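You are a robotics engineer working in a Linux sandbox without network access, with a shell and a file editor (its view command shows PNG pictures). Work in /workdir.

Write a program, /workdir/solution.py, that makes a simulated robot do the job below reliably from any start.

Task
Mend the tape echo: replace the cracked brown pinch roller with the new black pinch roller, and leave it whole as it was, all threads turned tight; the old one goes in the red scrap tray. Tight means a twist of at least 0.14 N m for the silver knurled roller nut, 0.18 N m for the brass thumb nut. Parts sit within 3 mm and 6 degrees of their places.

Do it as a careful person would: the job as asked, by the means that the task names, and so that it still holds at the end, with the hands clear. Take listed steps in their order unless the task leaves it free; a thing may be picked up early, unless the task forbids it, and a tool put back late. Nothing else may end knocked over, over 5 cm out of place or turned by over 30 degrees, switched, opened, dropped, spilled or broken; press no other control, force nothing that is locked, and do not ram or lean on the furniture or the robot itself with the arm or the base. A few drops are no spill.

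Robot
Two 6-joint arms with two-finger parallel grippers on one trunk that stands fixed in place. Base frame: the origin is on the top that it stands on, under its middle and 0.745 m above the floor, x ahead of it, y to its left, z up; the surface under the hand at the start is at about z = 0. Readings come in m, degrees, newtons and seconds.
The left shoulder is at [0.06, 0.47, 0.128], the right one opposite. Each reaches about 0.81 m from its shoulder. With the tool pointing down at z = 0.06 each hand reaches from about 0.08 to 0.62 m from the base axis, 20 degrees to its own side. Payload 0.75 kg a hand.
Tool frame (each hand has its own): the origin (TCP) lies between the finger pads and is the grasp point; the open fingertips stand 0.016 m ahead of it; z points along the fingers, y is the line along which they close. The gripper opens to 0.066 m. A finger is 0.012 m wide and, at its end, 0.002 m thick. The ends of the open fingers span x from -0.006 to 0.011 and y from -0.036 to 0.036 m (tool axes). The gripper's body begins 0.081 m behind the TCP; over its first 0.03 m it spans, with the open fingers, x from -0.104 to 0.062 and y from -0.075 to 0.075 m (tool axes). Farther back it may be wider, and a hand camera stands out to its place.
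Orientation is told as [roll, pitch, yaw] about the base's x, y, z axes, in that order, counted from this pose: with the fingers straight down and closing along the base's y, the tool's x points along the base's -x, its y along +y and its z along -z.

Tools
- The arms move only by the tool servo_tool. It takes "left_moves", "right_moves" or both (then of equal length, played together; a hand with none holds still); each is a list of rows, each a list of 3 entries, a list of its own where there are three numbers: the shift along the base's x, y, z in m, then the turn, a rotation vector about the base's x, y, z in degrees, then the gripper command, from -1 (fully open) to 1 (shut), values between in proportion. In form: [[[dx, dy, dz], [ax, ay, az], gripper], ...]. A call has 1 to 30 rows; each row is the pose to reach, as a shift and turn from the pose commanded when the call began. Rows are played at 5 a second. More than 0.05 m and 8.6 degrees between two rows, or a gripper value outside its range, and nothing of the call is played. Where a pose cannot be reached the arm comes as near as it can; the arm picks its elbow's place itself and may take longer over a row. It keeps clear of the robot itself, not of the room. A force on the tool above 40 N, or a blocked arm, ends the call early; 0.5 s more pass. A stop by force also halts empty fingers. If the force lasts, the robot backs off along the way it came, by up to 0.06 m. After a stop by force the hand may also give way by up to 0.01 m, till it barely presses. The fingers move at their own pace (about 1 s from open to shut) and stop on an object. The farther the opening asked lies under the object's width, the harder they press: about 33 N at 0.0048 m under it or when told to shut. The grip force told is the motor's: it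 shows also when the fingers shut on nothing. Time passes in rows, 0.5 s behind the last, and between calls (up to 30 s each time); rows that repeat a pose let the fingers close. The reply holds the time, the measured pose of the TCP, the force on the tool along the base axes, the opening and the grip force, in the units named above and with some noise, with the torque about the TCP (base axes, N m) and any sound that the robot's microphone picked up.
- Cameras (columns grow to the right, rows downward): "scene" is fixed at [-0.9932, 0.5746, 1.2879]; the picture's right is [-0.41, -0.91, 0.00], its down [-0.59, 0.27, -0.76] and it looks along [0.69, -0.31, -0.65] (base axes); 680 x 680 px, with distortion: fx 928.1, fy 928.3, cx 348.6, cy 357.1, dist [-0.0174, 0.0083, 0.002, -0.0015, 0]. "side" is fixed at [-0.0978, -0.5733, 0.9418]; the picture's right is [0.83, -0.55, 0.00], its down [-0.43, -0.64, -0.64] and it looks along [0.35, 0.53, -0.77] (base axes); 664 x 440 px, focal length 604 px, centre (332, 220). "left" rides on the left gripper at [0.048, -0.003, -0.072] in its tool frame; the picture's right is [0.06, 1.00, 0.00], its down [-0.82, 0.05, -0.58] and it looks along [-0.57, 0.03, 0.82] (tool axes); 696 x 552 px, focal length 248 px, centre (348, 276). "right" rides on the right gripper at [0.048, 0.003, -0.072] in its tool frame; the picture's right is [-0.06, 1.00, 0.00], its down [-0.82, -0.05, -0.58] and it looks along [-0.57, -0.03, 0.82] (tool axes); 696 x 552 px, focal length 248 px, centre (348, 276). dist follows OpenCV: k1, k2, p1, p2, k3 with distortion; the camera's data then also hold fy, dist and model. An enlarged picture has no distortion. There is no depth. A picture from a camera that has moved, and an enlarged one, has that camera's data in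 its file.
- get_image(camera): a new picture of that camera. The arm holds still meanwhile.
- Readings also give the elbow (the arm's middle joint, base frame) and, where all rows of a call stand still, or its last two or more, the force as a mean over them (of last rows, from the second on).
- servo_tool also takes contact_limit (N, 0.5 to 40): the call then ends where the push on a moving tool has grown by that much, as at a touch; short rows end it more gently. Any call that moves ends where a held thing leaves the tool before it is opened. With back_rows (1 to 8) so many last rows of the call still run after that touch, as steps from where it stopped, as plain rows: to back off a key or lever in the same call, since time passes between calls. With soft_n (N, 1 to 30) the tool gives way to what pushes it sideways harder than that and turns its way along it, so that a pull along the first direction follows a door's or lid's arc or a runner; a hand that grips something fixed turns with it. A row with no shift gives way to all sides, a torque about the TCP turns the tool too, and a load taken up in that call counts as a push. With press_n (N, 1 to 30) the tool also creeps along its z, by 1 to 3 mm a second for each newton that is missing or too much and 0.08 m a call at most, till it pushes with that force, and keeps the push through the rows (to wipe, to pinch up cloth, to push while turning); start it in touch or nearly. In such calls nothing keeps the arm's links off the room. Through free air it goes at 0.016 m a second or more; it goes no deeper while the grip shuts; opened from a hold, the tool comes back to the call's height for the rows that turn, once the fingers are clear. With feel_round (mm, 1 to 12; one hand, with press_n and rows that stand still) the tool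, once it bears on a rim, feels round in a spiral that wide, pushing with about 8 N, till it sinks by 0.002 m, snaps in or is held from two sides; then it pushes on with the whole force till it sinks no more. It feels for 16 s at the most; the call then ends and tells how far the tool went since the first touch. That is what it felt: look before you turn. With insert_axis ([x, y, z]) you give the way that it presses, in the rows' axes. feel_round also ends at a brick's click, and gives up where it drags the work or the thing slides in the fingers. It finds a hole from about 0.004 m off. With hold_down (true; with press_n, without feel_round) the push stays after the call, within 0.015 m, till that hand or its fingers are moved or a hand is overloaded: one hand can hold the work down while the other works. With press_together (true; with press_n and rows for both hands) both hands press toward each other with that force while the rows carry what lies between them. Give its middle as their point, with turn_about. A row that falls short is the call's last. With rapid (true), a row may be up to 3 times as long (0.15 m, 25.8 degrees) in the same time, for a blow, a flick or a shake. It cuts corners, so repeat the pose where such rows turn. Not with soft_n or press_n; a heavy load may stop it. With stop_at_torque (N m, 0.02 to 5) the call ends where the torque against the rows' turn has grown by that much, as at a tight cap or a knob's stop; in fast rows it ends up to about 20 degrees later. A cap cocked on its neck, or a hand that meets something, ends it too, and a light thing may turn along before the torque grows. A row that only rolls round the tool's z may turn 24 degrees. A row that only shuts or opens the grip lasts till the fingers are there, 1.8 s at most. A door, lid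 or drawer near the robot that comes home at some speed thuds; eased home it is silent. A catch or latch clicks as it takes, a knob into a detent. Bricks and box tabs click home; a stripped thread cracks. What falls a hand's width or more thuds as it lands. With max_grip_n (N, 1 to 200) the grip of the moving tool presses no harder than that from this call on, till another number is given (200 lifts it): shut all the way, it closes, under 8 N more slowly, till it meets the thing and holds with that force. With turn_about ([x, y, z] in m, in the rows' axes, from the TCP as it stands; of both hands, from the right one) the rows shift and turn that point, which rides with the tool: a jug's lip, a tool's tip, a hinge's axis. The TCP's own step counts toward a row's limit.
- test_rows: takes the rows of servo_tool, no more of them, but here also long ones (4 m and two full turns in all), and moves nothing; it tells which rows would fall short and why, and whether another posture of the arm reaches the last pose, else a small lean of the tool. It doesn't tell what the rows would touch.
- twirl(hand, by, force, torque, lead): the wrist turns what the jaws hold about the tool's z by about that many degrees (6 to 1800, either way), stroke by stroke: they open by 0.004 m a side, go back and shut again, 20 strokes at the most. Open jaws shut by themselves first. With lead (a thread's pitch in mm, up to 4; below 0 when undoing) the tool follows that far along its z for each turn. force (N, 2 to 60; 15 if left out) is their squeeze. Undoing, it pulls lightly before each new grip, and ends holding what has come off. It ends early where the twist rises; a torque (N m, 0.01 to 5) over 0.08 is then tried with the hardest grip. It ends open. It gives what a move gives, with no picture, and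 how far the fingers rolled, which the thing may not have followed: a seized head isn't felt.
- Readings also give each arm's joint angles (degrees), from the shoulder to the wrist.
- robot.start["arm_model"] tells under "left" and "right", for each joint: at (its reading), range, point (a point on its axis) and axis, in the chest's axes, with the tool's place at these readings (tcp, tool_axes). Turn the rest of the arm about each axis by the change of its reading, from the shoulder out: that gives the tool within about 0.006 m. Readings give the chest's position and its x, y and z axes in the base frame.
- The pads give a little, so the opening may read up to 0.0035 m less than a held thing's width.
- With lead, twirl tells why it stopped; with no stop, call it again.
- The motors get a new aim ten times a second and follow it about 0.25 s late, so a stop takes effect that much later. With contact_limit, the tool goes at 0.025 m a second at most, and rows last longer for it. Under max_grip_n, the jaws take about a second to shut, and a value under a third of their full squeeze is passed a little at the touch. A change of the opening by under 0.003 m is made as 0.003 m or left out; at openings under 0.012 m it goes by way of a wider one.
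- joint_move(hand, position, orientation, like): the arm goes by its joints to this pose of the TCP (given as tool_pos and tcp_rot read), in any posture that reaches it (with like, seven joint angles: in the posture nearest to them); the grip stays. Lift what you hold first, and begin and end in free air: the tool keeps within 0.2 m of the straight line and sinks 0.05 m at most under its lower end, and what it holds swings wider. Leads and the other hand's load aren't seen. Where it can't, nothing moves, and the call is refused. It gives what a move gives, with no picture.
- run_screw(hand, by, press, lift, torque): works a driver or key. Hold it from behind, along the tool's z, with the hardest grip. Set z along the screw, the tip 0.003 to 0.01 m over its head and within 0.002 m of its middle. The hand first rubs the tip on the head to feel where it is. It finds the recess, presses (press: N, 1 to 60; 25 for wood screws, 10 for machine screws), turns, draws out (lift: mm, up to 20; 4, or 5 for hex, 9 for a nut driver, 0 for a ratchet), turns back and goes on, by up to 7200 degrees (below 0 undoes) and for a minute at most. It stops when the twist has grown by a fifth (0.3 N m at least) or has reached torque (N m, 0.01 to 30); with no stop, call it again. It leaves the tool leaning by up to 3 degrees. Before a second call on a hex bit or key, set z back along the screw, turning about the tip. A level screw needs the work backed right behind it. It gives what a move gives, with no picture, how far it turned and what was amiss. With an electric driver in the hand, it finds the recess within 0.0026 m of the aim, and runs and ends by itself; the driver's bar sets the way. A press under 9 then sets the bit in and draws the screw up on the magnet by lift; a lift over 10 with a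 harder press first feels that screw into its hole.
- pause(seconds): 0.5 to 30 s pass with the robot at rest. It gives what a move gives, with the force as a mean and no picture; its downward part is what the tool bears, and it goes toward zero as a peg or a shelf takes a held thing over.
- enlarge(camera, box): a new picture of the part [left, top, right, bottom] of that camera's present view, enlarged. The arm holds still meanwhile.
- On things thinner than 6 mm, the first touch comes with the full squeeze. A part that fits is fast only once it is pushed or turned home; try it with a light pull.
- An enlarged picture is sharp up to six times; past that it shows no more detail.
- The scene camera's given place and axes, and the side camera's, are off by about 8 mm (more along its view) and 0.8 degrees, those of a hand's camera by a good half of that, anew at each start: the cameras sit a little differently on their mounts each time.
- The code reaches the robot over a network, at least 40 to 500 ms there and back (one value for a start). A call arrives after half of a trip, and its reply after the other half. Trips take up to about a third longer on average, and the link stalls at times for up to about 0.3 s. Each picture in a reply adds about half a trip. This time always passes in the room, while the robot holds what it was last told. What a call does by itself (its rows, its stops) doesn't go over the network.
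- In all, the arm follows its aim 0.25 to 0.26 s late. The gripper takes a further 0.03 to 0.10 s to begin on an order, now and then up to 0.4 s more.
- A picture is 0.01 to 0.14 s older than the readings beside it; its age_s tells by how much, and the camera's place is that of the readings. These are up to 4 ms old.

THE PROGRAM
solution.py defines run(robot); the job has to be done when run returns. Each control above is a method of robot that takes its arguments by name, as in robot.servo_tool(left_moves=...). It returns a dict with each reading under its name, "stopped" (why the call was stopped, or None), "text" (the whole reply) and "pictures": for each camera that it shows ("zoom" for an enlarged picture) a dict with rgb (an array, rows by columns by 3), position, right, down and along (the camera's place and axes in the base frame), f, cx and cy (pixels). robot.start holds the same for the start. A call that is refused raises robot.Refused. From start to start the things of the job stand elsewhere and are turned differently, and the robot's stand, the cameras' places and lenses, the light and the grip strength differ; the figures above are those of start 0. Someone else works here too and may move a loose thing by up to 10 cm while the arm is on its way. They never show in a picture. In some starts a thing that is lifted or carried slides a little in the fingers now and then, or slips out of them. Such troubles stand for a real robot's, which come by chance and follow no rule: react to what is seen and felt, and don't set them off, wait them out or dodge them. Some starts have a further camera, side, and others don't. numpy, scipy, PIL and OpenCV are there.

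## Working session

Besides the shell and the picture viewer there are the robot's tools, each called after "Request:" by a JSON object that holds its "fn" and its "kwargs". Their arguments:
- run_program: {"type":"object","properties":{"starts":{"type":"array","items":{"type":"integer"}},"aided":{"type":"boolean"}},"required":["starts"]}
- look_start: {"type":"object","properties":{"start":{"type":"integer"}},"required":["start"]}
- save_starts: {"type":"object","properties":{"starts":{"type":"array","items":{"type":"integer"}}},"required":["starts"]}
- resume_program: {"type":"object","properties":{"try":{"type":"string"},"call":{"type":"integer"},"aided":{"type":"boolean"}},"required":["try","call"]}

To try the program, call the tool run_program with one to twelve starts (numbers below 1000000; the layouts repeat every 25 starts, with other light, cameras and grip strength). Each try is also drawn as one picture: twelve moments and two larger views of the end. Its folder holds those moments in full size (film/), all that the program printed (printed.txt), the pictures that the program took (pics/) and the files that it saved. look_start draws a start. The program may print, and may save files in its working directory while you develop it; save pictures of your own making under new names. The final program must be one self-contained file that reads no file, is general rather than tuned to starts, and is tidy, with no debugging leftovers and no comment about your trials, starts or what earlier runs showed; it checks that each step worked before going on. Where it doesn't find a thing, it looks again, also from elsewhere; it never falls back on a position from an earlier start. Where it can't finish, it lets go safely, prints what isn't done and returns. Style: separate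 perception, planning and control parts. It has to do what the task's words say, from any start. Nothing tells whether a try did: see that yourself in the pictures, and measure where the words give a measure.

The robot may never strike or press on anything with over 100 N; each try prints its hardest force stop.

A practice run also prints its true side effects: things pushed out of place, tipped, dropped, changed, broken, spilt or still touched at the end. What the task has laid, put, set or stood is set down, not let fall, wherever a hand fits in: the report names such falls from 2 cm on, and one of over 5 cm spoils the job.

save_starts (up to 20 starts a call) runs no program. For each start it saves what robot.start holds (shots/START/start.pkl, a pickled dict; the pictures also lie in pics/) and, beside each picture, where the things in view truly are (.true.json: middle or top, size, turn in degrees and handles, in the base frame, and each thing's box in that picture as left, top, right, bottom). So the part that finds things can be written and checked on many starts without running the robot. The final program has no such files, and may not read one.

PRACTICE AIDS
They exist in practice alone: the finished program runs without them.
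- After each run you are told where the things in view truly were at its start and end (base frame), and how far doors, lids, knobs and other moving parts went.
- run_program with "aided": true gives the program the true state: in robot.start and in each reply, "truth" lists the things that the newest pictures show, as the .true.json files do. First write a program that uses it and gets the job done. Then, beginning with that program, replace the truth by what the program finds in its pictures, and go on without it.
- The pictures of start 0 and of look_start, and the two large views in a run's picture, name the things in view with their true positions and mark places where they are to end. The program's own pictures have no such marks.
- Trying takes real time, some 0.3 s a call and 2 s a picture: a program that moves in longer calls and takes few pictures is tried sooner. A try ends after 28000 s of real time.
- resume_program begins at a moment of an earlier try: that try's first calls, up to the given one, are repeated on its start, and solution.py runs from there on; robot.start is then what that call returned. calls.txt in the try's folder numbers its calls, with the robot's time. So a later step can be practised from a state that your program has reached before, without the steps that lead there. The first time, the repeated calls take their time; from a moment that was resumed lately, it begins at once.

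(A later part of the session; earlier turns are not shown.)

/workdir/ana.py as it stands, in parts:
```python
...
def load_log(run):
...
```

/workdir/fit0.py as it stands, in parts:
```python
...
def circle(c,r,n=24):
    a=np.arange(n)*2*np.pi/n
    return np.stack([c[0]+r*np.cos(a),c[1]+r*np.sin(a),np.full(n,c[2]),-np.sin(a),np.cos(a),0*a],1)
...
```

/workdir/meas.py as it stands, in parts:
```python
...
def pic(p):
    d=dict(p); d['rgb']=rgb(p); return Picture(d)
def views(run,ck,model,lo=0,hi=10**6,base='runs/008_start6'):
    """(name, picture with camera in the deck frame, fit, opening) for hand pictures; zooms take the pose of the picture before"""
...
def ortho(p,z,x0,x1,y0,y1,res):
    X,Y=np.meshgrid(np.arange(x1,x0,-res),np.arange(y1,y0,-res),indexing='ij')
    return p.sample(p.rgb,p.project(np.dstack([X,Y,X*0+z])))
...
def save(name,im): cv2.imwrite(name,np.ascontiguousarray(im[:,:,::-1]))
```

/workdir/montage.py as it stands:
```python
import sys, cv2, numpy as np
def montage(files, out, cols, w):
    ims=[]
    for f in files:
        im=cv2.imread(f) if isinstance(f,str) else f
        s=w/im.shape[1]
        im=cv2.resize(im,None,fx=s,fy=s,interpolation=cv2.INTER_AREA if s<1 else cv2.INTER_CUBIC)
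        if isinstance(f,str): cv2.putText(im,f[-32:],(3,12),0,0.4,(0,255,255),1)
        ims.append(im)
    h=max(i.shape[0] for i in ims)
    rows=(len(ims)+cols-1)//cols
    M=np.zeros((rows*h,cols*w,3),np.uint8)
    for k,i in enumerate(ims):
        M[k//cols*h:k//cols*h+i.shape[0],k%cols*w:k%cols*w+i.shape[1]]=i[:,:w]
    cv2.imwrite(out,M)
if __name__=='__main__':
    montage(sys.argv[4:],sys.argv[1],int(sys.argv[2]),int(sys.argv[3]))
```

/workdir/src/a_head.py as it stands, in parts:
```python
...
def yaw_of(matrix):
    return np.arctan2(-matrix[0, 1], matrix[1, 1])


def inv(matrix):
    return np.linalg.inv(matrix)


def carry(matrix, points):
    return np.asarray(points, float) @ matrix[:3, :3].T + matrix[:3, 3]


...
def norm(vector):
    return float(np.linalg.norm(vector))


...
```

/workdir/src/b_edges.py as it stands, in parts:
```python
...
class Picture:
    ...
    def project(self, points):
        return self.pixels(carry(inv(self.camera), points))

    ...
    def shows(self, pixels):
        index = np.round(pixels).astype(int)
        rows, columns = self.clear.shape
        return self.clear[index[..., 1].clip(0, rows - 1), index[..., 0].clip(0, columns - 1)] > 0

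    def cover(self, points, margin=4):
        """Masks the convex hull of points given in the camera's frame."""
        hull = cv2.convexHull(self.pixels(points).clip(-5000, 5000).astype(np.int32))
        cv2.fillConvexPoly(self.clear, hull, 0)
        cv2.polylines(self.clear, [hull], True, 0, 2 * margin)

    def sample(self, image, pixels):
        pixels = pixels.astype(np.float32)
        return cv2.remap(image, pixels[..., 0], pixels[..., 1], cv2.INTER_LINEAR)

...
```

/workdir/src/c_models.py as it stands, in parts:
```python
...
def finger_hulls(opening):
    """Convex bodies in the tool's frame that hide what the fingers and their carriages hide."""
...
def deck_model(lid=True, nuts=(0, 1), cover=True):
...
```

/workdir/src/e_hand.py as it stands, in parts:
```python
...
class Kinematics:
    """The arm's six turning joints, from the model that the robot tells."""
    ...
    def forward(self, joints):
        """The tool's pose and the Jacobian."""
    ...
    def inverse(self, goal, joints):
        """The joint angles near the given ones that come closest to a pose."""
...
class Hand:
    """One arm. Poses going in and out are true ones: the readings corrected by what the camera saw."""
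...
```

```bash
cd /workdir && cat src/dev.py src/x1.py src/x2.py src/x3.py; cat meas.py
```

```text
import pickle as _pickle, time as _time
class Logged:
    def __init__(self, robot):
        self._r = robot; self.start = robot.start; self.Refused = robot.Refused
        self._f = open('log.pkl','wb'); self.n = 0; self.truth = robot.start.get('truth')
        self._t = open('trace.txt','w'); self.clock = 0
        self._dump('start', {}, robot.start)
        globals()['DEV'] = self
    def _dump(self, name, kw, r):
        rr = {k:v for k,v in r.items() if k!='pictures'}
        rr['pictures'] = {c:{a:b for a,b in p.items() if a!='rgb'} for c,p in r.get('pictures',{}).items()}
        _pickle.dump((self.n,name,kw,rr), self._f); self._f.flush()
        if r.get('truth') is not None: self.truth = r['truth']
        self.clock = r.get('clock', self.clock)
    def note(self, *a):
        a=[np.array2string(np.asarray(x),precision=2,suppress_small=True,max_line_width=200) if isinstance(x,np.ndarray) else ('%.3g'%x if isinstance(x,float) else x) for x in a]
        print(self.n,'%.0fs'%self.clock,*a,file=self._t,flush=True)
    def __getattr__(self, name):
        def call(**kw):
            self.n += 1
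            r = getattr(self._r,name)(**kw)
            self._dump(name,kw,r)
            extra=[l for l in r['text'].split('\n') if not l.startswith(('left_','right_','clock','chest','left joints','right joints','taken')) and 'of its own' not in l]
            if r['stopped'] or extra: self.note('   <'+name+'>', 'STOP '+str(r['stopped']) if r['stopped'] else '', ' | '.join(extra)[:400])
            return r
        return call
def mm(tw): return np.r_[tw[:3]*1000,np.degrees(tw[3:])]
def true_things(name): return [t for t in DEV.truth if t['name']==name]

def calibrate_mount(hand):
    picture = hand.look(masked=False)
    fit = Fit(picture, lambda eye: finger_edges(FULL_OPENING), inv(hand.told_mount), [.005,.004,.006,.006,.006,.006], hand.told_mount[:3,3]).search((8,6,6,4,4,3,2,2,1.4,1)).refine()
    hand.mount = inv(fit.pose)
    DEV.note('mount', mm(twist(hand.mount, hand.told_mount)), fit.matched, fit.share)
class Site:
    def __init__(s, hand, deck): s.hand=hand; s.deck=deck; s.deck0=deck; s.fixes=[]; s.model=deck_model()
    def fix(s, wide=False):
        h=s.hand; p=h.look()
        spread=[.008]*3+[.05]*3 if wide else [.002]*3+[.012]*3
        fit=Fit(p,s.model,inv(p.camera)@s.deck,spread,carry(inv(s.deck),h.position))
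        fit.search((10,8,8,6,6,4,4,3,3,2,2,1.4,1) if wide else (3,3,2,2,1.4,1)).refine()
        seen=inv(fit.pose)@inv(h.mount)
        DEV.note('fix',mm(fit.state),fit.matched,fit.share,fit.doubt*1000)
        if fit.share<0.5 or fit.doubt>0.0015: return p
        s.fixes.append((h.joints.copy(),twist(h.read,h.arm.forward(h.joints)[0]),seen))
        def res(x):
            D=flat_pose(s.deck0[:3,3]+[x[6],x[7],0],yaw_of(s.deck0)+x[8])
            return np.concatenate([twist(twisted(h.arm.forward(q+x[:6])[0],e),D@T)/([.001]*3+[.008]*3) for q,e,T in s.fixes]+[x/[.02,.015,.02,.05,.05,.04,.02,.02,.1]])
        x=least_squares(res,np.zeros(9),loss='soft_l1').x
        h.offsets=x[:6]; s.deck=flat_pose(s.deck0[:3,3]+[x[6],x[7],0],yaw_of(s.deck0)+x[8])
        h.slack=twist(s.deck@seen,h.modelled)
        DEV.note('    off',np.degrees(x[:6]),'slack',mm(h.slack))
        return p
    def at(s,x,y,z,yaw=0,pitch=0): return s.deck@down_pose((x,y,z),np.radians(yaw),np.radians(pitch))
def st(h,tag=''):
    r=h.reply;d=h.side
    DEV.note(tag,'pose',mm(twist(inv(S.deck)@h.pose,down_pose((0,0,0),0))),'F',r[d+'_ft_force'],'M',r[d+'_moment'],r[d+'_gripper_width'],r[d+'_grasp_force'])
def servo(h,f,tol=.0005,n=3):
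    for i in range(n):
        n0=DEV.n; h.settle(f(),tol); DEV.note('      settled in',DEV.n-n0,mm(twist(h.pose,f())))
        S.fix()
        if h.miss(f())<1.5*tol: break
def checkpoint(h,name):
    h.grip((1-h.command)/2*FULL_OPENING)
    r=h.robot; h.robot=None
    _pickle.dump((h.__dict__|{'arm':h.arm.__dict__,'friction':h.friction.__dict__},{k:v for k,v in S.__dict__.items() if k not in('hand','model')}),open('ck_%s.pkl'%name,'wb')); h.robot=r
    print('checkpoint',name,'call',DEV.n)
def restore(robot,path,n):
    global S
    robot=Logged(robot); robot.n=n
    hd,sd=_pickle.load(open(path,'rb'))
    h=Hand.__new__(Hand); h.__dict__.update(hd); h.robot=robot
    h.arm=Kinematics.__new__(Kinematics); h.arm.__dict__.update(hd['arm']); h.arm.limits[5]=-np.inf,np.inf; h.friction=Friction()
    S=Site(h,sd['deck']); S.__dict__.update(sd); h._take(robot.start)
    return robot,h
def zoom(h,box=(248,150,448,310)): h.robot.enlarge(camera=h.side,box=list(box))
def begin(robot):
    global S
    robot=Logged(robot); h=Hand(robot,'right'); h.anchor()
    lid=true_things('green deck lid')[0]
    S=Site(h,flat_pose(lid['centre'][:2]+[0],np.radians(lid['yaw']+90)))
    h.move(S.at(-.02,0,.27)); calibrate_mount(h); S.fix(True)
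    h.move(S.at(0,0,.22)); S.fix()
    return robot,h
def nuts(name='brass thumb nut'): return [(t['centre'],t['yaw'],t['tilt']) for t in true_things(name)]
def unscrew(h,x,y,z0,width,force=15,first_try=6.0,pitch=.001,name='brass thumb nut'):
    turns=0
    for k in range(14):
        h.command=1.0; q0=h.joints[5]
        h.roll(-165,wait=1,lift=pitch*abs(q0+2.88)/6.28,max_grip_n=force)
        turns+=abs(h.joints[5]-q0)/2/np.pi
        st(h,'stroke %d turns %.1f'%(k,turns)); DEV.note('      ',nuts(name))
        if turns>first_try:
            p=h.pose
            h.move(raised(p,.005),speed=.002,relax=False); rise=h.position[2]-p[2,3]; st(h,'   pull %.1f'%(rise*1000)); DEV.note('      ',nuts(name),np.degrees(h.lead))
            if rise>.0035: return True
            h.move(p)
        h.open_to(width+.008)
        h.roll(165,wait=1); st(h,'   back')
        g=S.deck@down_pose((x,y,z0+turns*pitch),yaw_of(inv(S.deck)@h.pose))
        n0=DEV.n; h.settle(g,.0008,3)
        if DEV.n>n0: st(h,'   settled')
def lower(h,depth,limit=6):
    z=h.position[2]
    h.move(raised(h.pose,-depth),speed=.004,contact_limit=limit,hold=0,relax=False)
    st(h,'lowered %.1f'%((z-h.position[2])*1000))
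def run(robot):
    global S
    robot=Logged(robot); h=Hand(robot,'right'); l=Hand(robot,'left'); h.anchor(); l.anchor()
    lid=true_things('green deck lid')[0]; T={t['name']:t for t in DEV.truth}
    S=Site(h,flat_pose(lid['centre'][:2]+[0],np.radians(lid['yaw']+90)))
    l.move(down_pose((.28,.42,.30),0)); calibrate_mount(l)
    h.move(down_pose((.24,-.17,.30),0,.25)); calibrate_mount(h); S.fix(True)
    h.move(S.at(0,-.05,.22)); S.fix(True); h.move(S.at(-.02,.03,.19,40)); S.fix(); h.move(S.at(0,-.076,.19,-30)); S.fix()
    h.move(raised(h.pose,.05))
    for p in ((.16,-.20,.29),(.34,-.17,.29),(.38,-.42,.29),(.30,-.58,.29)):
        h.move(down_pose(p,0,.25)); h.look(); T.update({t['name']:t for t in DEV.truth})
    r=np.array(T['new black pinch roller']['centre']); az=np.arctan2(r[1]+.47,r[0]-.06)
    for z in (.16,.08):
        h.move(down_pose((r[0]+.02,r[1],z),az)); h.look()
    zoom(h,(248,80,448,280))
    for d in (0,60,-60,120,-120):
        g=down_pose((r[0],r[1],.025),az+np.radians(d))
        t=robot.test_rows(right_moves=[[x[:3].tolist(),np.degrees(x[3:]).tolist(),-1] for x in (twist(at_height(g,.08),h.aim),twist(g,h.aim))])
    h.move(raised(h.pose,.15)); h.move(down_pose((.3,-.45,.3),0))
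    l.move(down_pose((.28,.22,.29),0,.25)); l.look(); T.update({t['name']:t for t in DEV.truth})
    l.move(down_pose((.24,.08,.24),-.9,0)); l.look()
    _pickle.dump((T,S.deck,h.offsets,h.slack,h.mount,h.told_mount,l.mount,l.told_mount),open('state.pkl','wb'))
from ana import *
import sys
exec(''.join(open('src/'+f).read() for f in ['a_head.py','b_edges.py','c_models.py','e_hand.py']))
def pics(run):
    out={}
    for n,name,kw,r in load_log(run):
        for c,p in r['pictures'].items():
            if p.get('file'): out[os.path.basename(p['file'])[:-4]]=(n,p)
    return out
def pic(p):
    d=dict(p); d['rgb']=rgb(p); return Picture(d)
def views(run,ck,model,lo=0,hi=10**6,base='runs/008_start6'):
    """(name, picture with camera in the deck frame, fit, opening) for hand pictures; zooms take the pose of the picture before"""
    hd,sd=pickle.load(open(ck,'rb')); K=Kinematics(load_log(base)[0][3],'right'); out=[]; last=None
    for n,name,kw,r in load_log(run):
        if 'right_joint angles' in r: q0=np.radians(r['right_joint angles'])[K.JOINTS]; w=r['right_gripper_width']
        if name=='start' or not lo<=n<=hi: continue
        for c,d in r['pictures'].items():
            p=pic(d); p.name=os.path.basename(d['file'])[:-4]; p.n=n; p.opening=w; p.mount=hd['mount']
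            q=K.inverse(p.told@inv(hd['told_mount']),q0); cam=inv(sd['deck'])@K.forward(q+hd['offsets'])[0]@hd['mount']
            for hull in finger_hulls(w): p.cover(carry(inv(hd['mount']),hull))
            if c=='zoom' and last is not None: p.camera=last.camera@inv(last.told)@p.told; p.fit=None
            else:
                p.fit=Fit(p,model,inv(cam),[.003]*3+[.015]*3,carry(cam@inv(hd['mount']),[0,0,0])).search((4,3,3,2,2,1.4,1)).refine(); p.camera=inv(p.fit.pose); last=p
            out.append(p)
    return out
def ortho(p,z,x0,x1,y0,y1,res):
    X,Y=np.meshgrid(np.arange(x1,x0,-res),np.arange(y1,y0,-res),indexing='ij')
    return p.sample(p.rgb,p.project(np.dstack([X,Y,X*0+z])))
def overlay(p,edges,T=np.eye(4),k=1,col=(0,255,0),im=None):
    if im is None: im=cv2.resize(p.rgb,None,fx=k,fy=k,interpolation=cv2.INTER_CUBIC)
    for u in p.project(carry(T,edges[:,:3])): cv2.circle(im,tuple(np.int32(((u+.5)*k-.5)*16)),12,col,-1,cv2.LINE_AA,4)
    return im
def save(name,im): cv2.imwrite(name,np.ascontiguousarray(im[:,:,::-1]))
```

```bash
cd /workdir && cat ana.py; cat runs/013_start0/trace.txt; ls runs/013_start0 runs/013_start0/pics; for s in 3 4 9 14 18; do echo == $s; grep -v "^.*off\|fix" runs/013_start$s/trace.txt | cut -c1-330; done
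```

```text
import pickle, glob, json, os, re, numpy as np, cv2
from scipy.spatial.transform import Rotation as Rot
np.set_printoptions(precision=4,suppress=True,linewidth=170)
R0=np.diag([-1.,1,-1])
def rot_of(rpy): return Rot.from_euler('xyz',rpy,degrees=True).as_matrix()@R0
def load_log(run):
    out=[];f=open(run+'/log.pkl','rb')
    while True:
        try: out.append(pickle.load(f))
        except EOFError: break
    files=sorted(glob.glob(run+'/pics/*.png'))
    files=[x for x in files if not os.path.basename(x).startswith('000')]
    k=0
    for n,name,kw,r in out:
        for c,p in r['pictures'].items():
            if name=='start': p['file']=f'{run}/pics/000_{c}.png'
            else:
                p['file']=files[k] if k<len(files) else None;k+=1
    return out
def rgb(p): return cv2.imread(p['file'])[:,:,::-1].copy()
def T_of(R,p):
    T=np.eye(4);T[:3,:3]=R;T[:3,3]=p;return T
def cam_T(p):
    R=np.array([p['right'],p['down'],p['along']]).T
    u,_,v=np.linalg.svd(R);return T_of(u@v,p['position'])
def tool_T(r,s='right'): return T_of(rot_of(r[s+'_tcp_rot']),r[s+'_tool_pos'])
def Rz(a): return Rot.from_euler('z',a,degrees=True).as_matrix()
def thing(r,name): return [t for t in r['truth'] if t['name']==name]
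def app(T,P): return np.asarray(P)@T[:3,:3].T+T[:3,3]
def proj(p,T,P):
    Q=(np.asarray(P)-T[:3,3])@T[:3,:3]
    return Q[...,:2]/Q[...,2:]*p['f']+[p['cx'],p['cy']]
def rv(R): return Rot.from_matrix(R[:3,:3]).as_rotvec(degrees=True)
def axes_of(st,q,side='right'):
    am=st['arm_model'][side];chest=np.array(st['chest position']);T=np.eye(4);pts=[];ax=[]
    for j in (0,1,3,4,5,6):
        a=np.array(am['axis'][j]);a/=np.linalg.norm(a);c=np.array(am['point'][j])+chest
        pts.append(app(T,c));ax.append(T[:3,:3]@a)
        R=Rot.from_rotvec(a*np.radians(q[j]-am['at'][j])).as_matrix();T=T@T_of(R,c-R@c)
    return np.array(pts),np.array(ax)
def jac(st,r,side='right'):
    pts,ax=axes_of(st,r[side+'_joint angles'],side)
    return np.vstack([np.cross(ax,np.array(r[side+'_tool_pos'])-pts).T,ax.T])
def scatter(x,y,c=None,title='',W=300,H=220,line=False):
    im=np.full((H,W,3),255,np.uint8);x=np.array(x,float);y=np.array(y,float)
    x0,x1,y0,y1=x.min(),x.max()+1e-9,y.min(),y.max()+1e-9
    U=lambda a,b:(int(35+(a-x0)/(x1-x0)*(W-42)),int(H-15-(b-y0)/(y1-y0)*(H-32)))
    for v in np.linspace(y0,y1,5): cv2.line(im,U(x0,v),U(x1,v),(220,220,220));cv2.putText(im,'%.2g'%v,(0,U(x0,v)[1]+3),0,.33,(0,0,0))
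    cv2.putText(im,title,(40,11),0,.4,(0,0,0));cv2.putText(im,'%.3g'%x0,(30,H-2),0,.33,(0,0,0));cv2.putText(im,'%.3g'%x1,(W-35,H-2),0,.33,(0,0,0))
    if line: cv2.polylines(im,[np.int32([U(a,b) for a,b in zip(x,y)])],False,(150,150,150))
    for i,(a,b) in enumerate(zip(x,y)):
        k=0 if c is None else c[i]
        cv2.circle(im,U(a,b),2,(0,0,255) if k>0 else (255,0,0) if k<0 else (130,130,130),-1)
    return im
4 4s mount [ 4.04 -5.75 -2.74  0.31  0.44  0.08] 98 1
6 7s mount [ 5.4   1.08 -6.53  0.23 -0.04 -0.05] 96 0.98
7 7s fix [-4.98 10.16 -4.7   1.96 -3.53 -0.6 ] 309 0.906 0.513
7 7s     off [-0.35 -0.09 -0.07  2.77  3.27  0.37] slack [ 0.03 -0.01  0.07 -0.01  0.09 -0.02]
9 10s fix [-0.17 -1.38  0.48  0.45  0.34  0.01] 198 0.908 0.291
9 10s     off [-0.37  0.17 -0.37  2.59  3.59 -0.16] slack [-0.19  0.27 -0.12 -0.21 -0.04 -0.02]
11 13s fix [-0.16 -0.22  0.61 -0.07  0.06 -0.03] 192 0.937 0.227
11 13s     off [-0.38  0.31 -0.52  2.54  3.67 -0.26] slack [-0.03  0.3  -0.32 -0.09 -0.07  0.01]
13 18s fix [-0.03  0.41 -0.26  0.1  -0.02  0.06] 168 0.933 0.25
13 18s     off [-0.37  0.3  -0.51  2.52  3.7  -0.24] slack [-0.09 -0.06 -0.03 -0.13 -0.03 -0.04]
28 36s    <test_rows>  every row is in reach
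29 36s    <test_rows>  every row is in reach
30 36s    <test_rows>  every row is in reach
31 36s    <test_rows>  every row is in reach
32 36s    <test_rows>  every row is in reach
runs/013_start0:
calls.txt
film
film.png
log.pkl
pics
printed.txt
solution.py
state.pkl
trace.txt

runs/013_start0/pics:
000_left.json
000_left.png
000_right.json
000_right.png
000_scene.json
000_scene.png
000_side.json
000_side.png
004_left.json
004_left.png
007_right.json
007_right.png
008_right.json
008_right.png
010_right.json
010_right.png
013_right.json
013_right.png
015_right.json
015_right.png
019_right.json
019_right.png
022_right.json
022_right.png
024_right.json
024_right.png
027_right.json
027_right.png
029_right.json
029_right.png
032_right.json
032_right.png
033_zoom.json
033_zoom.png
043_left.json
043_left.png
046_left.json
046_left.png
== 3
4 4s mount [-0.2  -2.7  -6.4   0.02  0.07  0.2 ] 89 0.908
6 7s mount [-1.14  3.05  9.93  0.09  0.33  0.05] 98 1
28 36s    <test_rows>  right hand would fall short: row 2 (row 2: the arm would meet the robot's body; short by 0.01 m and 0.0 degrees; no clear posture reaches the last pose from here; it does with the tool turned by [-15.0, -2.0, 0.0] degrees about the base axes)
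29 36s    <test_rows>  right hand would fall short: row 1, 2 (row 1: the arm would meet the robot's body; short by 0.011 m and 24.0 degrees; no clear posture reaches the last pose from here)
30 36s    <test_rows>  right hand would fall short: row 1, 2 (row 1: the arm would meet the robot's body; short by 0.008 m and 20.0 degrees; no clear posture reaches the last pose from here)
31 36s    <test_rows>  right hand would fall short: row 1, 2 (row 1: the arm would meet the robot's body; short by 0.016 m and 71.0 degrees; no clear posture reaches the last pose from here)
32 36s    <test_rows>  right hand would fall short: row 1, 2 (row 1: the arm would meet the robot's body; short by 0.013 m and 62.0 degrees; no clear posture reaches the last pose from here)
== 4
4 4s mount [ 3.09  1.03 -2.55 -0.18 -0.05  0.1 ] 95 0.969
6 6s mount [ 1.74  3.91 -1.21  0.18  0.16  0.11] 98 1
28 33s    <test_rows>  right hand would fall short: row 2 (row 2: the arm would meet the robot's body; short by 0.01 m and 0.0 degrees; no clear posture reaches the last pose from here; it does with the tool turned by [-15.0, -1.0, 0.0] degrees about the base axes)
29 33s    <test_rows>  right hand would fall short: row 1, 2 (row 1: the arm would meet the robot's body; short by 0.009 m and 25.0 degrees; no clear posture reaches the last pose from here)
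30 33s    <test_rows>  right hand would fall short: row 1, 2 (row 1: the arm would meet the robot's body; short by 0.009 m and 24.0 degrees; no clear posture reaches the last pose from here)
31 33s    <test_rows>  right hand would fall short: row 1, 2 (row 1: the arm would meet the robot's body; short by 0.014 m and 75.0 degrees; no clear posture reaches the last pose from here)
32 33s    <test_rows>  right hand would fall short: row 1, 2 (row 1: the arm would meet the robot's body; short by 0.013 m and 72.0 degrees; no clear posture reaches the last pose from here)
== 9
4 6s mount [-5.55 -1.24  0.81  0.1  -0.23 -0.35] 97 0.99
6 8s mount [-3.69  0.18  2.96  0.16  0.12  0.12] 97 0.99
28 41s    <test_rows>  every row is in reach
29 41s    <test_rows>  every row is in reach
30 41s    <test_rows>  every row is in reach
31 41s    <test_rows>  every row is in reach
32 41s    <test_rows>  every row is in reach
== 14
4 3s mount [ 6.11 -0.24 -2.38  0.16  0.14 -0.21] 97 0.99
6 6s mount [ 6.43  1.28 -6.73  0.32  0.06  0.11] 94 0.959
28 32s    <test_rows>  every row is in reach
29 32s    <test_rows>  right hand would fall short: row 2 (row 2: the arm would meet the robot's body; short by 0.055 m and 2.0 degrees; no clear posture reaches the last pose from here; it does with the tool turned by [-17.0, 25.0, 0.0] degrees about the base axes)
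30 32s    <test_rows>  right hand would fall short: row 2 (row 2: the arm would meet the robot's body; short by 0.049 m and 0.0 degrees; no clear posture reaches the last pose from here; it does with the tool turned by [-22.0, 20.0, 0.0] degrees about the base axes)
31 32s    <test_rows>  right hand would fall short: row 2 (row 2: the arm would meet the robot's body; short by 0.045 m and 0.0 degrees; no clear posture reaches the last pose from here; it does with the tool turned by [-22.0, 20.0, 0.0] degrees about the base axes)
32 32s    <test_rows>  right hand would fall short: row 2 (row 2: the arm would meet the robot's body; short by 0.054 m and 0.0 degrees; no clear posture reaches the last pose from here; it does with the tool turned by [6.0, 29.0, 0.0] degrees about the base axes)
== 18
4 3s mount [ 2.11 -0.15 -2.75  0.09 -0.14 -0.25] 93 0.949
6 6s mount [ 7.03  1.96 -5.37  0.41  0.03 -0.17] 98 1
28 34s    <test_rows>  right hand would fall short: row 2 (row 2: the arm would meet the robot's body; short by 0.004 m and 0.0 degrees; another posture of the arm reaches the last pose)
29 34s    <test_rows>  right hand would fall short: row 1, 2 (row 1: the arm would meet the robot's body; short by 0.012 m and 33.0 degrees; no clear posture reaches the last pose from here)
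30 34s    <test_rows>  right hand would fall short: row 1, 2 (row 1: the arm would meet the robot's body; short by 0.006 m and 17.0 degrees; no clear posture reaches the last pose from here)
31 34s    <test_rows>  right hand would fall short: row 1, 2 (row 1: the arm would meet the robot's body; short by 0.017 m and 90.0 degrees; no clear posture reaches the last pose from here)
32 34s    <test_rows>  right hand would fall short: row 1, 2 (row 1: the arm would meet the robot's body; short by 0.013 m and 67.0 degrees; no clear posture reaches the last pose from here)
```

View /workdir/start0/pics/000_scene.png

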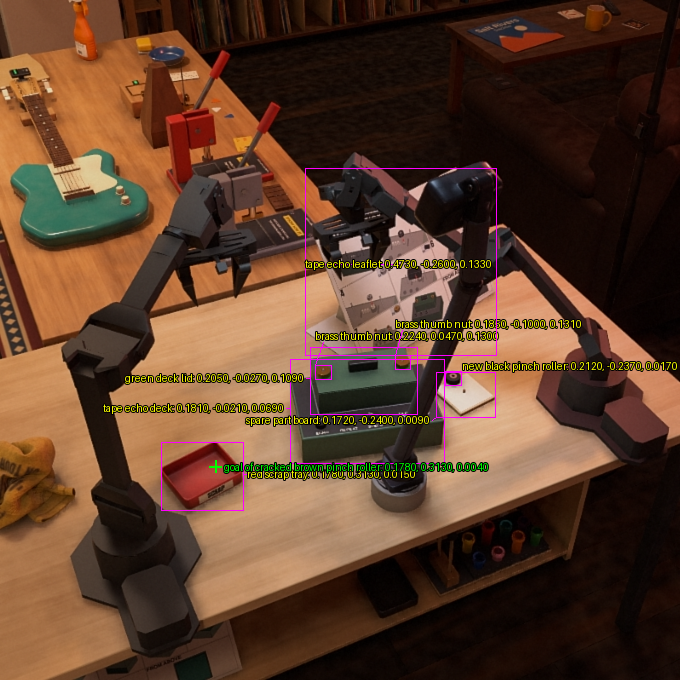

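```bash
cd /workdir && python3 - <<'E'
from ana import *
for s in (0,3,4,9,14,18):
    T=pickle.load(open(f'runs/013_start{s}/state.pkl','rb'))[0]
    print(s)
    for k,t in T.items():
        if any(w in k for w in('roller','board','tray','leaflet','echo deck')): print('   ',k,t.get('centre'),t.get('top'),t.get('size'),t.get('yaw'),t.get('tilt'))
    print('   others',[k for k in T])
E
for s in 0 3 14; do ls runs/013_start$s/pics/*right.png | sed -n '7,12p'; done > /tmp/l.txt; python3 montage.py /tmp/m.png 6 320 $(cat /tmp/l.txt)
```

```text
0
    tape echo deck [0.181, -0.021, 0.069] None [0.27, 0.17, 0.137] -105.0 0
    new black pinch roller [0.212, -0.237, 0.017] None [0.032, 0.03, 0.014] 105.0 0
    tape echo leaflet [0.473, -0.26, 0.133] None [0.42, 0.193, 0.265] -72.0 0
    red scrap tray [0.178, 0.313, 0.015] None [0.12, 0.1, 0.03] -78.0 0
    spare part board [0.172, -0.24, 0.009] None [0.09, 0.09, 0.018] -81.0 0
   others ['tape echo deck', 'new black pinch roller', 'green deck lid', 'brass thumb nut', 'echo scrap', 'tape echo leaflet', 'red scrap tray', 'spare part board', 'yellow tour t-shirt', 'red floor lamp switch', 'red floor lamp']
3
    tape echo deck [0.26, -0.183, 0.069] None [0.27, 0.17, 0.137] -112.0 0
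    new black pinch roller [0.196, -0.452, 0.014] None [0.032, 0.03, 0.014] 72.0 32
    tape echo leaflet [0.574, -0.387, 0.133] None [0.42, 0.193, 0.265] -102.0 0
    spare part board [0.242, -0.405, 0.009] None [0.09, 0.09, 0.018] -85.0 0
    red scrap tray [0.216, 0.141, 0.015] None [0.12, 0.1, 0.03] -75.0 0
   others ['tape echo deck', 'new black pinch roller', 'green deck lid', 'brass thumb nut', 'echo scrap', 'tape echo leaflet', 'yellow tour t-shirt', 'spare part board', 'red scrap tray']
4
    tape echo deck [0.28, -0.169, 0.069] None [0.27, 0.17, 0.137] -55.0 0
    new black pinch roller [0.196, -0.458, 0.014] None [0.032, 0.03, 0.014] -8.0 33
    tape echo leaflet [0.573, -0.382, 0.133] None [0.42, 0.193, 0.265] -88.0 0
    spare part board [0.224, -0.414, 0.009] None [0.09, 0.09, 0.018] -103.0 0
    red scrap tray [0.228, 0.145, 0.015] None [0.12, 0.1, 0.03] -77.0 0
   others ['tape echo deck', 'new black pinch roller', 'green deck lid', 'brass thumb nut', 'echo scrap', 'yellow tour t-shirt', 'tape echo leaflet', 'spare part board', 'red scrap tray']
9
    tape echo deck [0.208, -0.075, 0.069] None [0.27, 0.17, 0.137] -74.0 0
    new black pinch roller [0.217, -0.332, 0.017] None [0.032, 0.03, 0.014] -130.0 0
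    tape echo leaflet [0.469, -0.303, 0.133] None [0.42, 0.193, 0.265] -83.0 0
    red scrap tray [0.151, 0.233, 0.015] None [0.12, 0.1, 0.03] -106.0 0
    spare part board [0.189, -0.308, 0.009] None [0.09, 0.09, 0.018] -73.0 0
   others ['tape echo deck', 'new black pinch roller', 'green deck lid', 'brass thumb nut', 'echo scrap', 'tape echo leaflet', 'red scrap tray', 'spare part board', 'yellow tour t-shirt', 'red floor lamp switch']
14
    tape echo deck [0.304, -0.167, 0.069] None [0.27, 0.17, 0.137] -75.0 0
    new black pinch roller [0.21, -0.42, 0.017] None [0.032, 0.03, 0.014] 159.0 0
    spare part board [0.246, -0.414, 0.009] None [0.09, 0.09, 0.018] -99.0 0
    tape echo leaflet [0.592, -0.346, 0.133] None [0.42, 0.193, 0.265] -89.0 0
    red scrap tray [0.267, 0.158, 0.015] None [0.12, 0.1, 0.03] -109.0 0
   others ['tape echo deck', 'new black pinch roller', 'green deck lid', 'brass thumb nut', 'echo scrap', 'yellow tour t-shirt', 'spare part board', 'tape echo leaflet', 'red scrap tray']
18
    tape echo deck [0.189, -0.179, 0.069] None [0.27, 0.17, 0.137] -65.0 0
    new black pinch roller [0.19, -0.421, 0.017] None [0.032, 0.03, 0.014] -145.0 0
    spare part board [0.231, -0.403, 0.009] None [0.09, 0.09, 0.018] -88.0 0
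    tape echo leaflet [0.553, -0.421, 0.133] None [0.42, 0.193, 0.265] -101.0 0
    red scrap tray [0.205, 0.122, 0.015] None [0.12, 0.1, 0.03] -109.0 0
   others ['tape echo deck', 'new black pinch roller', 'green deck lid', 'brass thumb nut', 'echo scrap', 'yellow tour t-shirt', 'spare part board', 'tape echo leaflet', 'red scrap tray']
```

View /tmp/m.png

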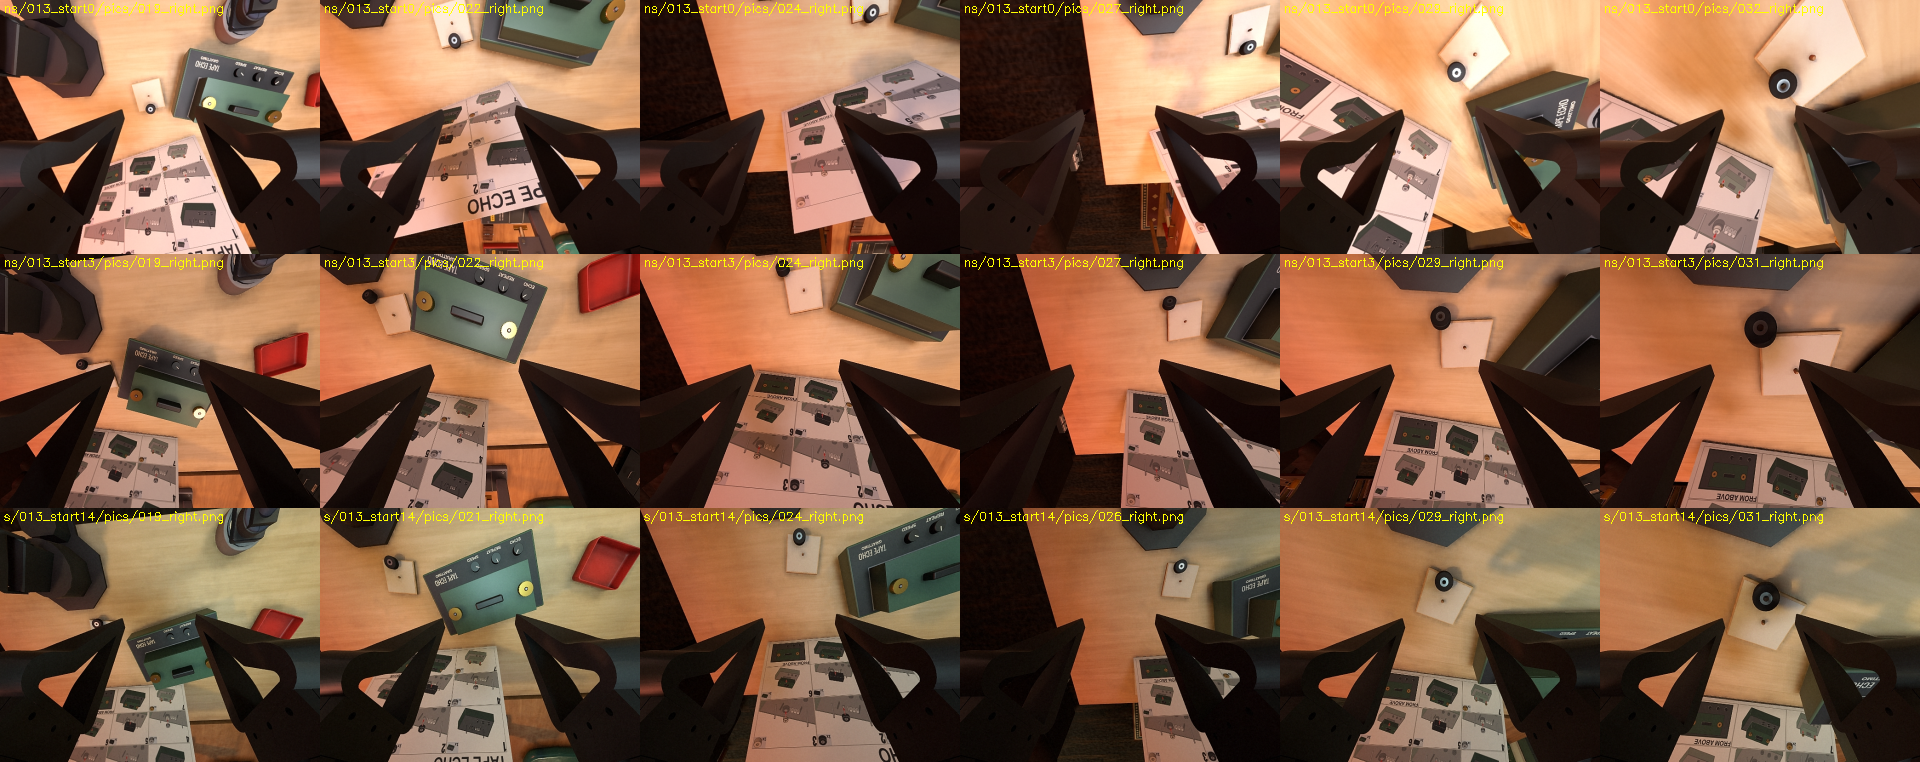

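```bash
cd /workdir
cat > surv.py <<'E'
from meas import *
def survey(run):
    T,deck,off,slack,mount,tm,lm,ltm=pickle.load(open(run+'/state.pkl','rb')); log=load_log(run); st=log[0][3]
    K={s:Kinematics(st,s) for s in('left','right')}; out=[]
    for n,name,kw,r in log:
        if 'right_joint angles' in r: q0={s:np.radians(r[s+'_joint angles'])[K[s].JOINTS] for s in K}
        if name!='get_image': continue
        for c,d in r['pictures'].items():
            p=pic(d); p.n=n; p.side=c; m,t=(mount,tm) if c=='right' else (lm,ltm)
            q=K[c].inverse(p.told@inv(t),q0[c]); p.camera=K[c].forward(q+(off if c=='right' else 0))[0]@m; p.raw=K[c].forward(q)[0]@m; p.mount=m
            for hull in finger_hulls(.066): p.cover(carry(inv(m),hull))
            out.append(p)
    return T,deck,out
E
python3 - <<'E'
from surv import *
ims=[]
for s in (0,3,4,9,14,18):
    T,deck,P=survey(f'runs/013_start{s}'); P=[p for p in P if p.side=='right']; P=[P[1]]+P[5:9]
    X,Y=np.meshgrid(np.arange(.65,-.15,-.002),np.arange(.25,-.95,-.002),indexing='ij'); G=np.dstack([X,Y,X*0])
    best=np.zeros(X.shape); im=np.zeros(X.shape+(3,),np.uint8)
    for p in P:
        u=p.project(G); v=G-p.camera[:3,3]; w=p.shows(u)*(-v[...,2]/np.linalg.norm(v,axis=2))*(v@p.camera[:3,2]>0.03)
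        k=w>best; im[k]=p.sample(p.rgb,u)[k]; best[k]=w[k]
    for x in np.arange(0,.7,.1):
        for y in np.arange(-.9,.3,.1): cv2.circle(im,(int((.25-y)/.002),int((.65-x)/.002)),1,(0,255,255),-1)
    ims.append(im)
save('/tmp/m.png',np.vstack([np.hstack(ims[:3]),np.hstack(ims[3:])]))
E
```

```text
(no output)
```

View /tmp/m.png

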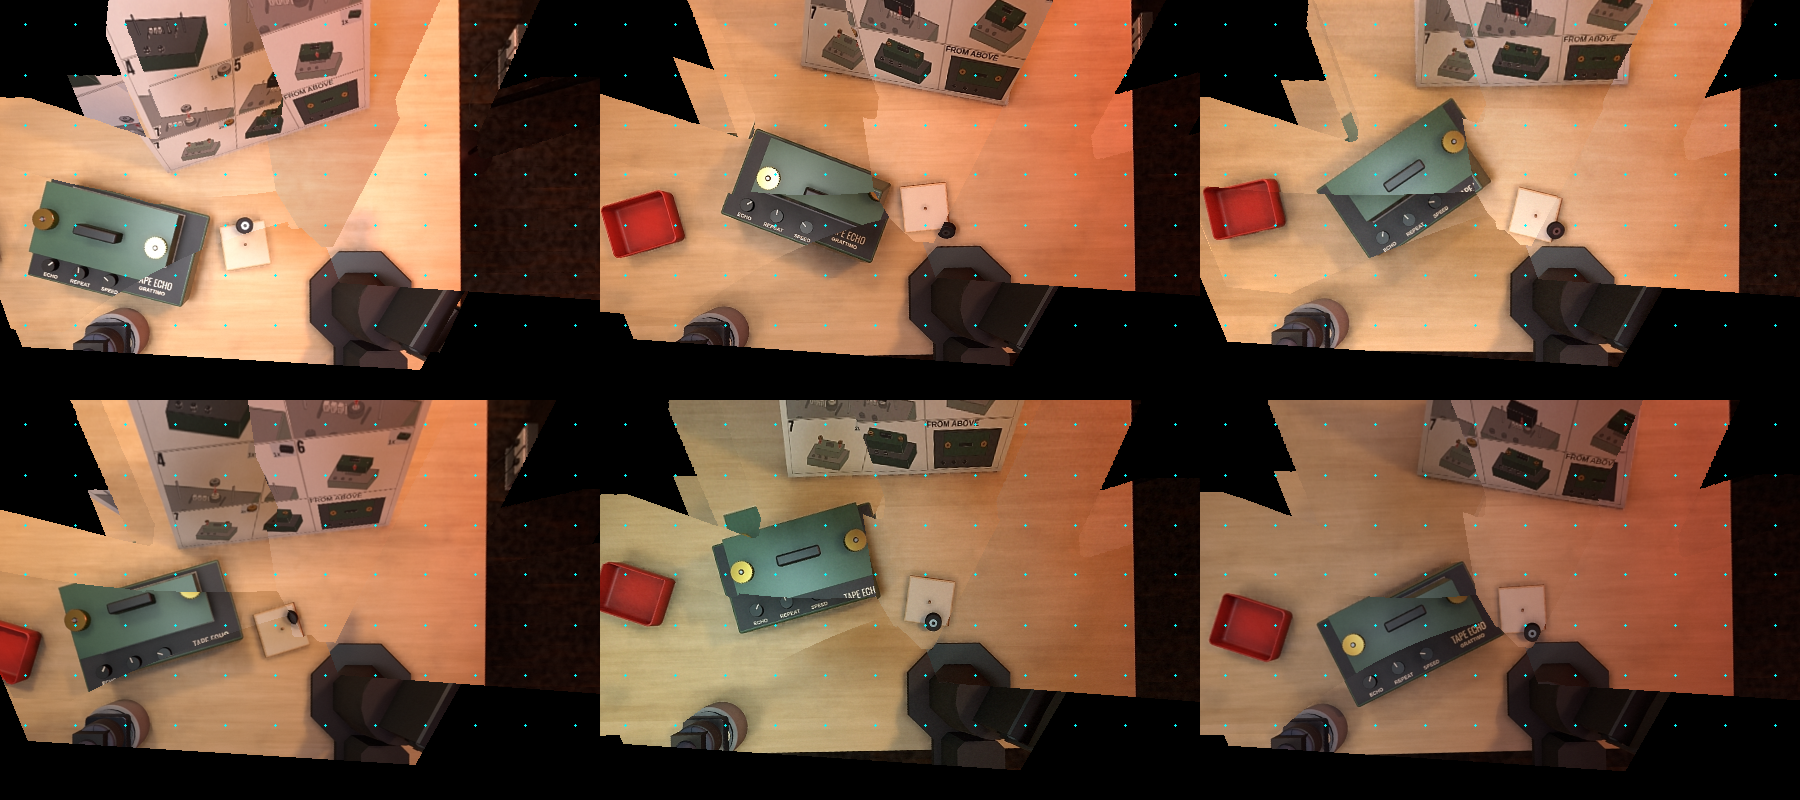

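```bash
cd /workdir && python3 - <<'E'
from meas import *
V=views('runs/012_start6','runs/012_start6/ck_bare.pkl',deck_model(False,(),False))
for p in V: print(p.name,p.n,(p.camera@inv(p.mount))[:3,3].round(3),round(np.degrees(yaw_of(p.camera@inv(p.mount)))),p.fit and round(p.fit.share,2))
E
```

```text
230_right 192 [-0.001  0.001  0.182] 90 0.95
233_right 195 [-0.002 -0.024  0.14 ] 90 0.97
237_right 198 [-0.002 -0.023  0.113] 90 0.94
277_right 234 [ 0.001 -0.021  0.164] 90 0.89
278_zoom 235 [ 0.001 -0.022  0.164] 90 None
280_right 237 [0.036 0.033 0.164] 0 0.95
285_right 242 [0.036 0.032 0.126] 0 0.97
286_zoom 243 [0.036 0.032 0.126] 0 None
290_right 246 [-0.002 -0.026  0.15 ] 90 0.96
291_zoom 247 [-0.002 -0.026  0.15 ] 90 None
298_right 254 [-0.003 -0.023  0.126] 90 0.95
305_right 261 [-0.004 -0.024  0.105] 90 0.91
308_right 264 [-0.001 -0.025  0.115] 90 0.93
311_right 266 [-0.001 -0.025  0.122] 90 0.95
313_right 268 [-0.005 -0.022  0.13 ] 90 0.9
315_right 270 [-0.004 -0.023  0.137] 90 0.96
317_right 272 [-0.005 -0.026  0.164] 90 0.95
318_zoom 273 [-0.004 -0.026  0.164] 90 None
320_right 275 [-0.039  0.032  0.164] 0 0.91
325_right 280 [-0.047  0.019  0.12 ] 0 0.93
326_zoom 281 [-0.047  0.019  0.12 ] 0 None
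330_right 284 [-0.004 -0.026  0.148] 90 0.96
331_zoom 285 [-0.004 -0.026  0.148] 90 None
338_right 292 [-0.005 -0.024  0.11 ] 90 0.93
345_right 299 [-0.004 -0.023  0.091] 90 0.91
348_right 302 [-0.001 -0.026  0.097] 90 0.9
350_right 304 [-0.001 -0.026  0.105] 90 0.89
353_right 306 [-0.001 -0.026  0.112] 90 0.93
355_right 308 [-0.001 -0.025  0.123] 90 0.92
357_right 310 [-0.004 -0.023  0.167] 90 0.82
358_zoom 311 [-0.004 -0.023  0.167] 90 None
360_right 313 [-0.087 -0.092  0.169] 0 0.9
365_right 318 [-0.104 -0.104  0.121] 0 0.93
366_zoom 319 [-0.104 -0.104  0.121] 0 None
369_right 322 [-0.008 -0.025  0.146] 90 0.95
370_zoom 323 [-0.008 -0.025  0.146] 90 None
373_right 325 [-0.006 -0.025  0.129] 91 0.94
374_zoom 326 [-0.006 -0.025  0.129] 91 None
376_right 328 [-0.035 -0.026  0.152] 0 0.9
377_zoom 329 [-0.035 -0.026  0.151] 0 None
379_right 331 [-0.006 -0.028  0.147] 0 0.99
380_zoom 332 [-0.006 -0.028  0.147] 0 None
382_right 334 [-0.007 -0.001  0.179] 91 0.93
```

```bash
cd /workdir && python3 - <<'E'
from meas import *
V={p.name:p for p in views('runs/012_start6','runs/012_start6/ck_bare.pkl',deck_model(False,(),False),328,334)}
a=ortho(V['376_right'],.07,-.12,.08,-.15,.15,.0004)
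for x in np.arange(-.12,.081,.02):
    for y in np.arange(-.14,.15,.02): cv2.circle(a,(int((.15-y)/.0004),int((.08-x)/.0004)),1,(0,255,255),-1)
ims=[a,cv2.resize(V['380_zoom'].rgb,(630,500)),cv2.resize(V['382_right'].rgb,(630,500))]
save('/tmp/m.png',np.hstack([i[:500] for i in ims]))
E
```

```text
(no output)
```

View /tmp/m.png

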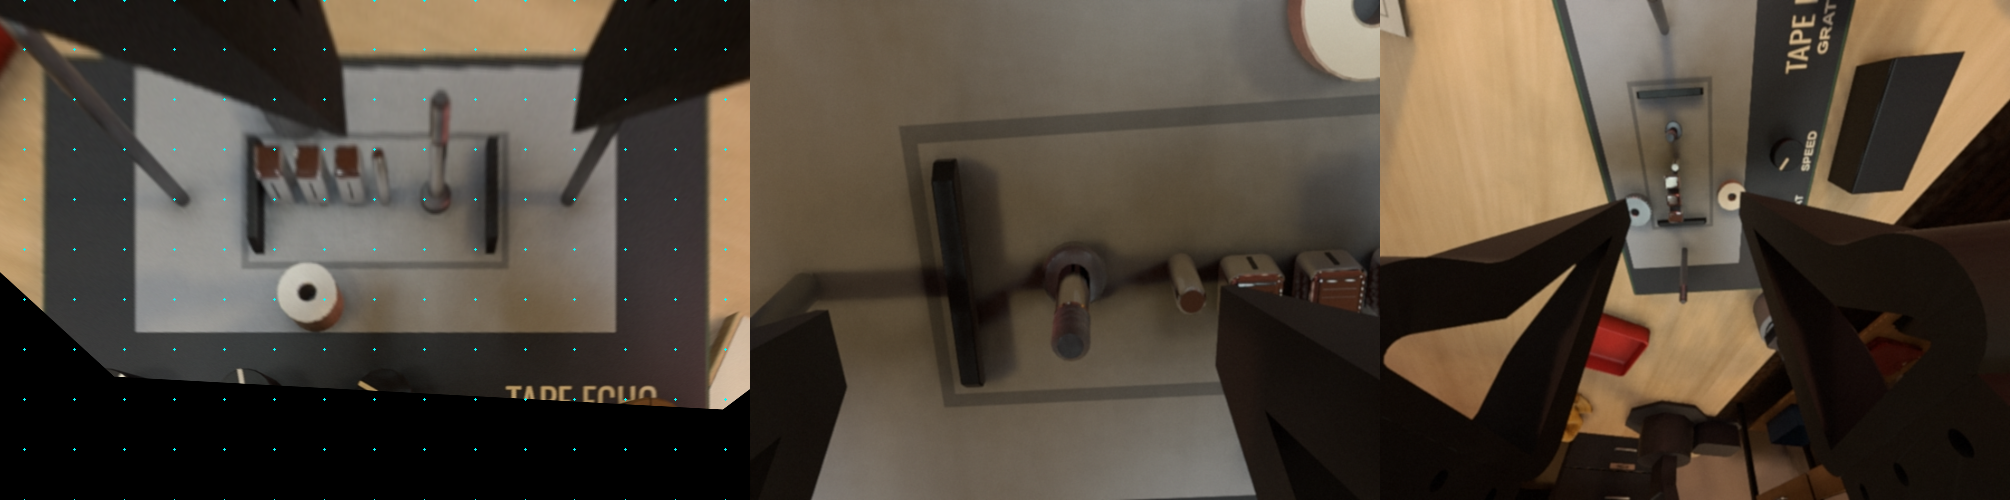

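```bash
cd /workdir && ls runs/008_start6/pics/*.png | tail -22 | xargs -n1 basename | tr '\n' ' '; echo; ls runs/009_start6/pics/*.png | xargs -n1 basename | tr '\n' ' '; grep -n "lid\|pose" runs/008_start6/trace.txt | tail -12 | cut -c1-200;  python3 montage.py /tmp/m.png 5 400 $(ls runs/008_start6/pics/*.png | tail -12 | head -10) $(ls runs/009_start6/pics/*.png | head -16 | tail -10)
```

```text
114_zoom.png 118_right.png 119_zoom.png 122_right.png 127_right.png 128_zoom.png 132_right.png 133_zoom.png 135_right.png 140_right.png 143_right.png 145_right.png 148_right.png 150_right.png 152_right.png 154_right.png 159_right.png 161_right.png 163_right.png 165_right.png 168_right.png 170_right.png 
173_right.png 175_right.png 176_zoom.png 179_right.png 182_right.png 184_right.png 186_right.png 188_right.png 190_right.png 192_right.png 195_right.png 199_right.png 201_right.png 203_right.png 204_zoom.png 207_right.png 208_zoom.png 210_right.png 211_zoom.png 213_right.png 214_zoom.png 216_right.png 217_zoom.png 219_right.png 220_zoom.png 223_right.png 108:116 254s  pose [  2.53  -0.77 160.42  -0.14   0.07  -0.14] F [1.3, 0.5, -2.3] M [-0.09, 0.06, 0.01] 0.0556 32.7
109:117 254s [{'name': 'green deck lid', 'centre': [0.227, -0.163, 0.123], 'size': [0.186, 0.1, 0.077], 'yaw': -67.0, 'tilt': 1, 'foot_top_z': [0.084, 0.163]}]
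110:118 256s  pose [  3.04   0.76 190.39  -0.14   0.26  -0.09] F [0.5, 1.2, -1.8] M [-0.05, 0.06, 0.0] 0.0556 32.6
111:119 256s [{'name': 'green deck lid', 'centre': [0.227, -0.162, 0.153], 'size': [0.186, 0.1, 0.077], 'yaw': -67.0, 'tilt': 1, 'foot_top_z': [0.114, 0.193]}]
112:120 258s  pose [  2.31  -0.1  220.17  -0.15   0.06  -0.13] F [0.1, 0.1, -2.9] M [-0.14, 0.05, 0.01] 0.0556 32.9
113:121 258s [{'name': 'green deck lid', 'centre': [0.227, -0.163, 0.183], 'size': [0.186, 0.1, 0.077], 'yaw': -67.0, 'tilt': 1, 'foot_top_z': [0.143, 0.223]}]
114:122 261s  pose [  3.33   0.37 248.28  -0.14   0.16  -0.18] F [0.5, 0.6, -2.9] M [-0.02, 0.02, 0.01] 0.0556 33
115:123 261s [{'name': 'green deck lid', 'centre': [0.228, -0.162, 0.211], 'size': [0.186, 0.1, 0.077], 'yaw': -67.0, 'tilt': 1, 'foot_top_z': [0.171, 0.251]}]
116:126 269s    <servo_tool> STOP stopped in row 7 (right hand): the force on the tool changed by as much as was asked; the commanded pose now lies on the row's line, as far along as the tool got stop
117:126 269s lowered 16.8 pose [-138.13 -436.29   75.4    -0.44   -0.42  -22.9 ] F [1.1, 0.3, 2.5] M [-0.62, -0.13, -0.05] 0.0556 32.4
118:126 269s [{'name': 'green deck lid', 'centre': [0.268, -0.619, 0.039], 'size': [0.186, 0.1, 0.077], 'yaw': -90.0, 'tilt': 0, 'foot_top_z': [0.0, 0.077]}]
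127:139 290s [{'name': 'tape echo deck', 'centre': [0.205, -0.172, 0.069], 'size': [0.27, 0.17, 0.137], 'yaw': -67.0, 'tilt': 0, 'foot_top_z': [0.0, 0.137]}, {'name': 'new black pinch roller', 'centre
```

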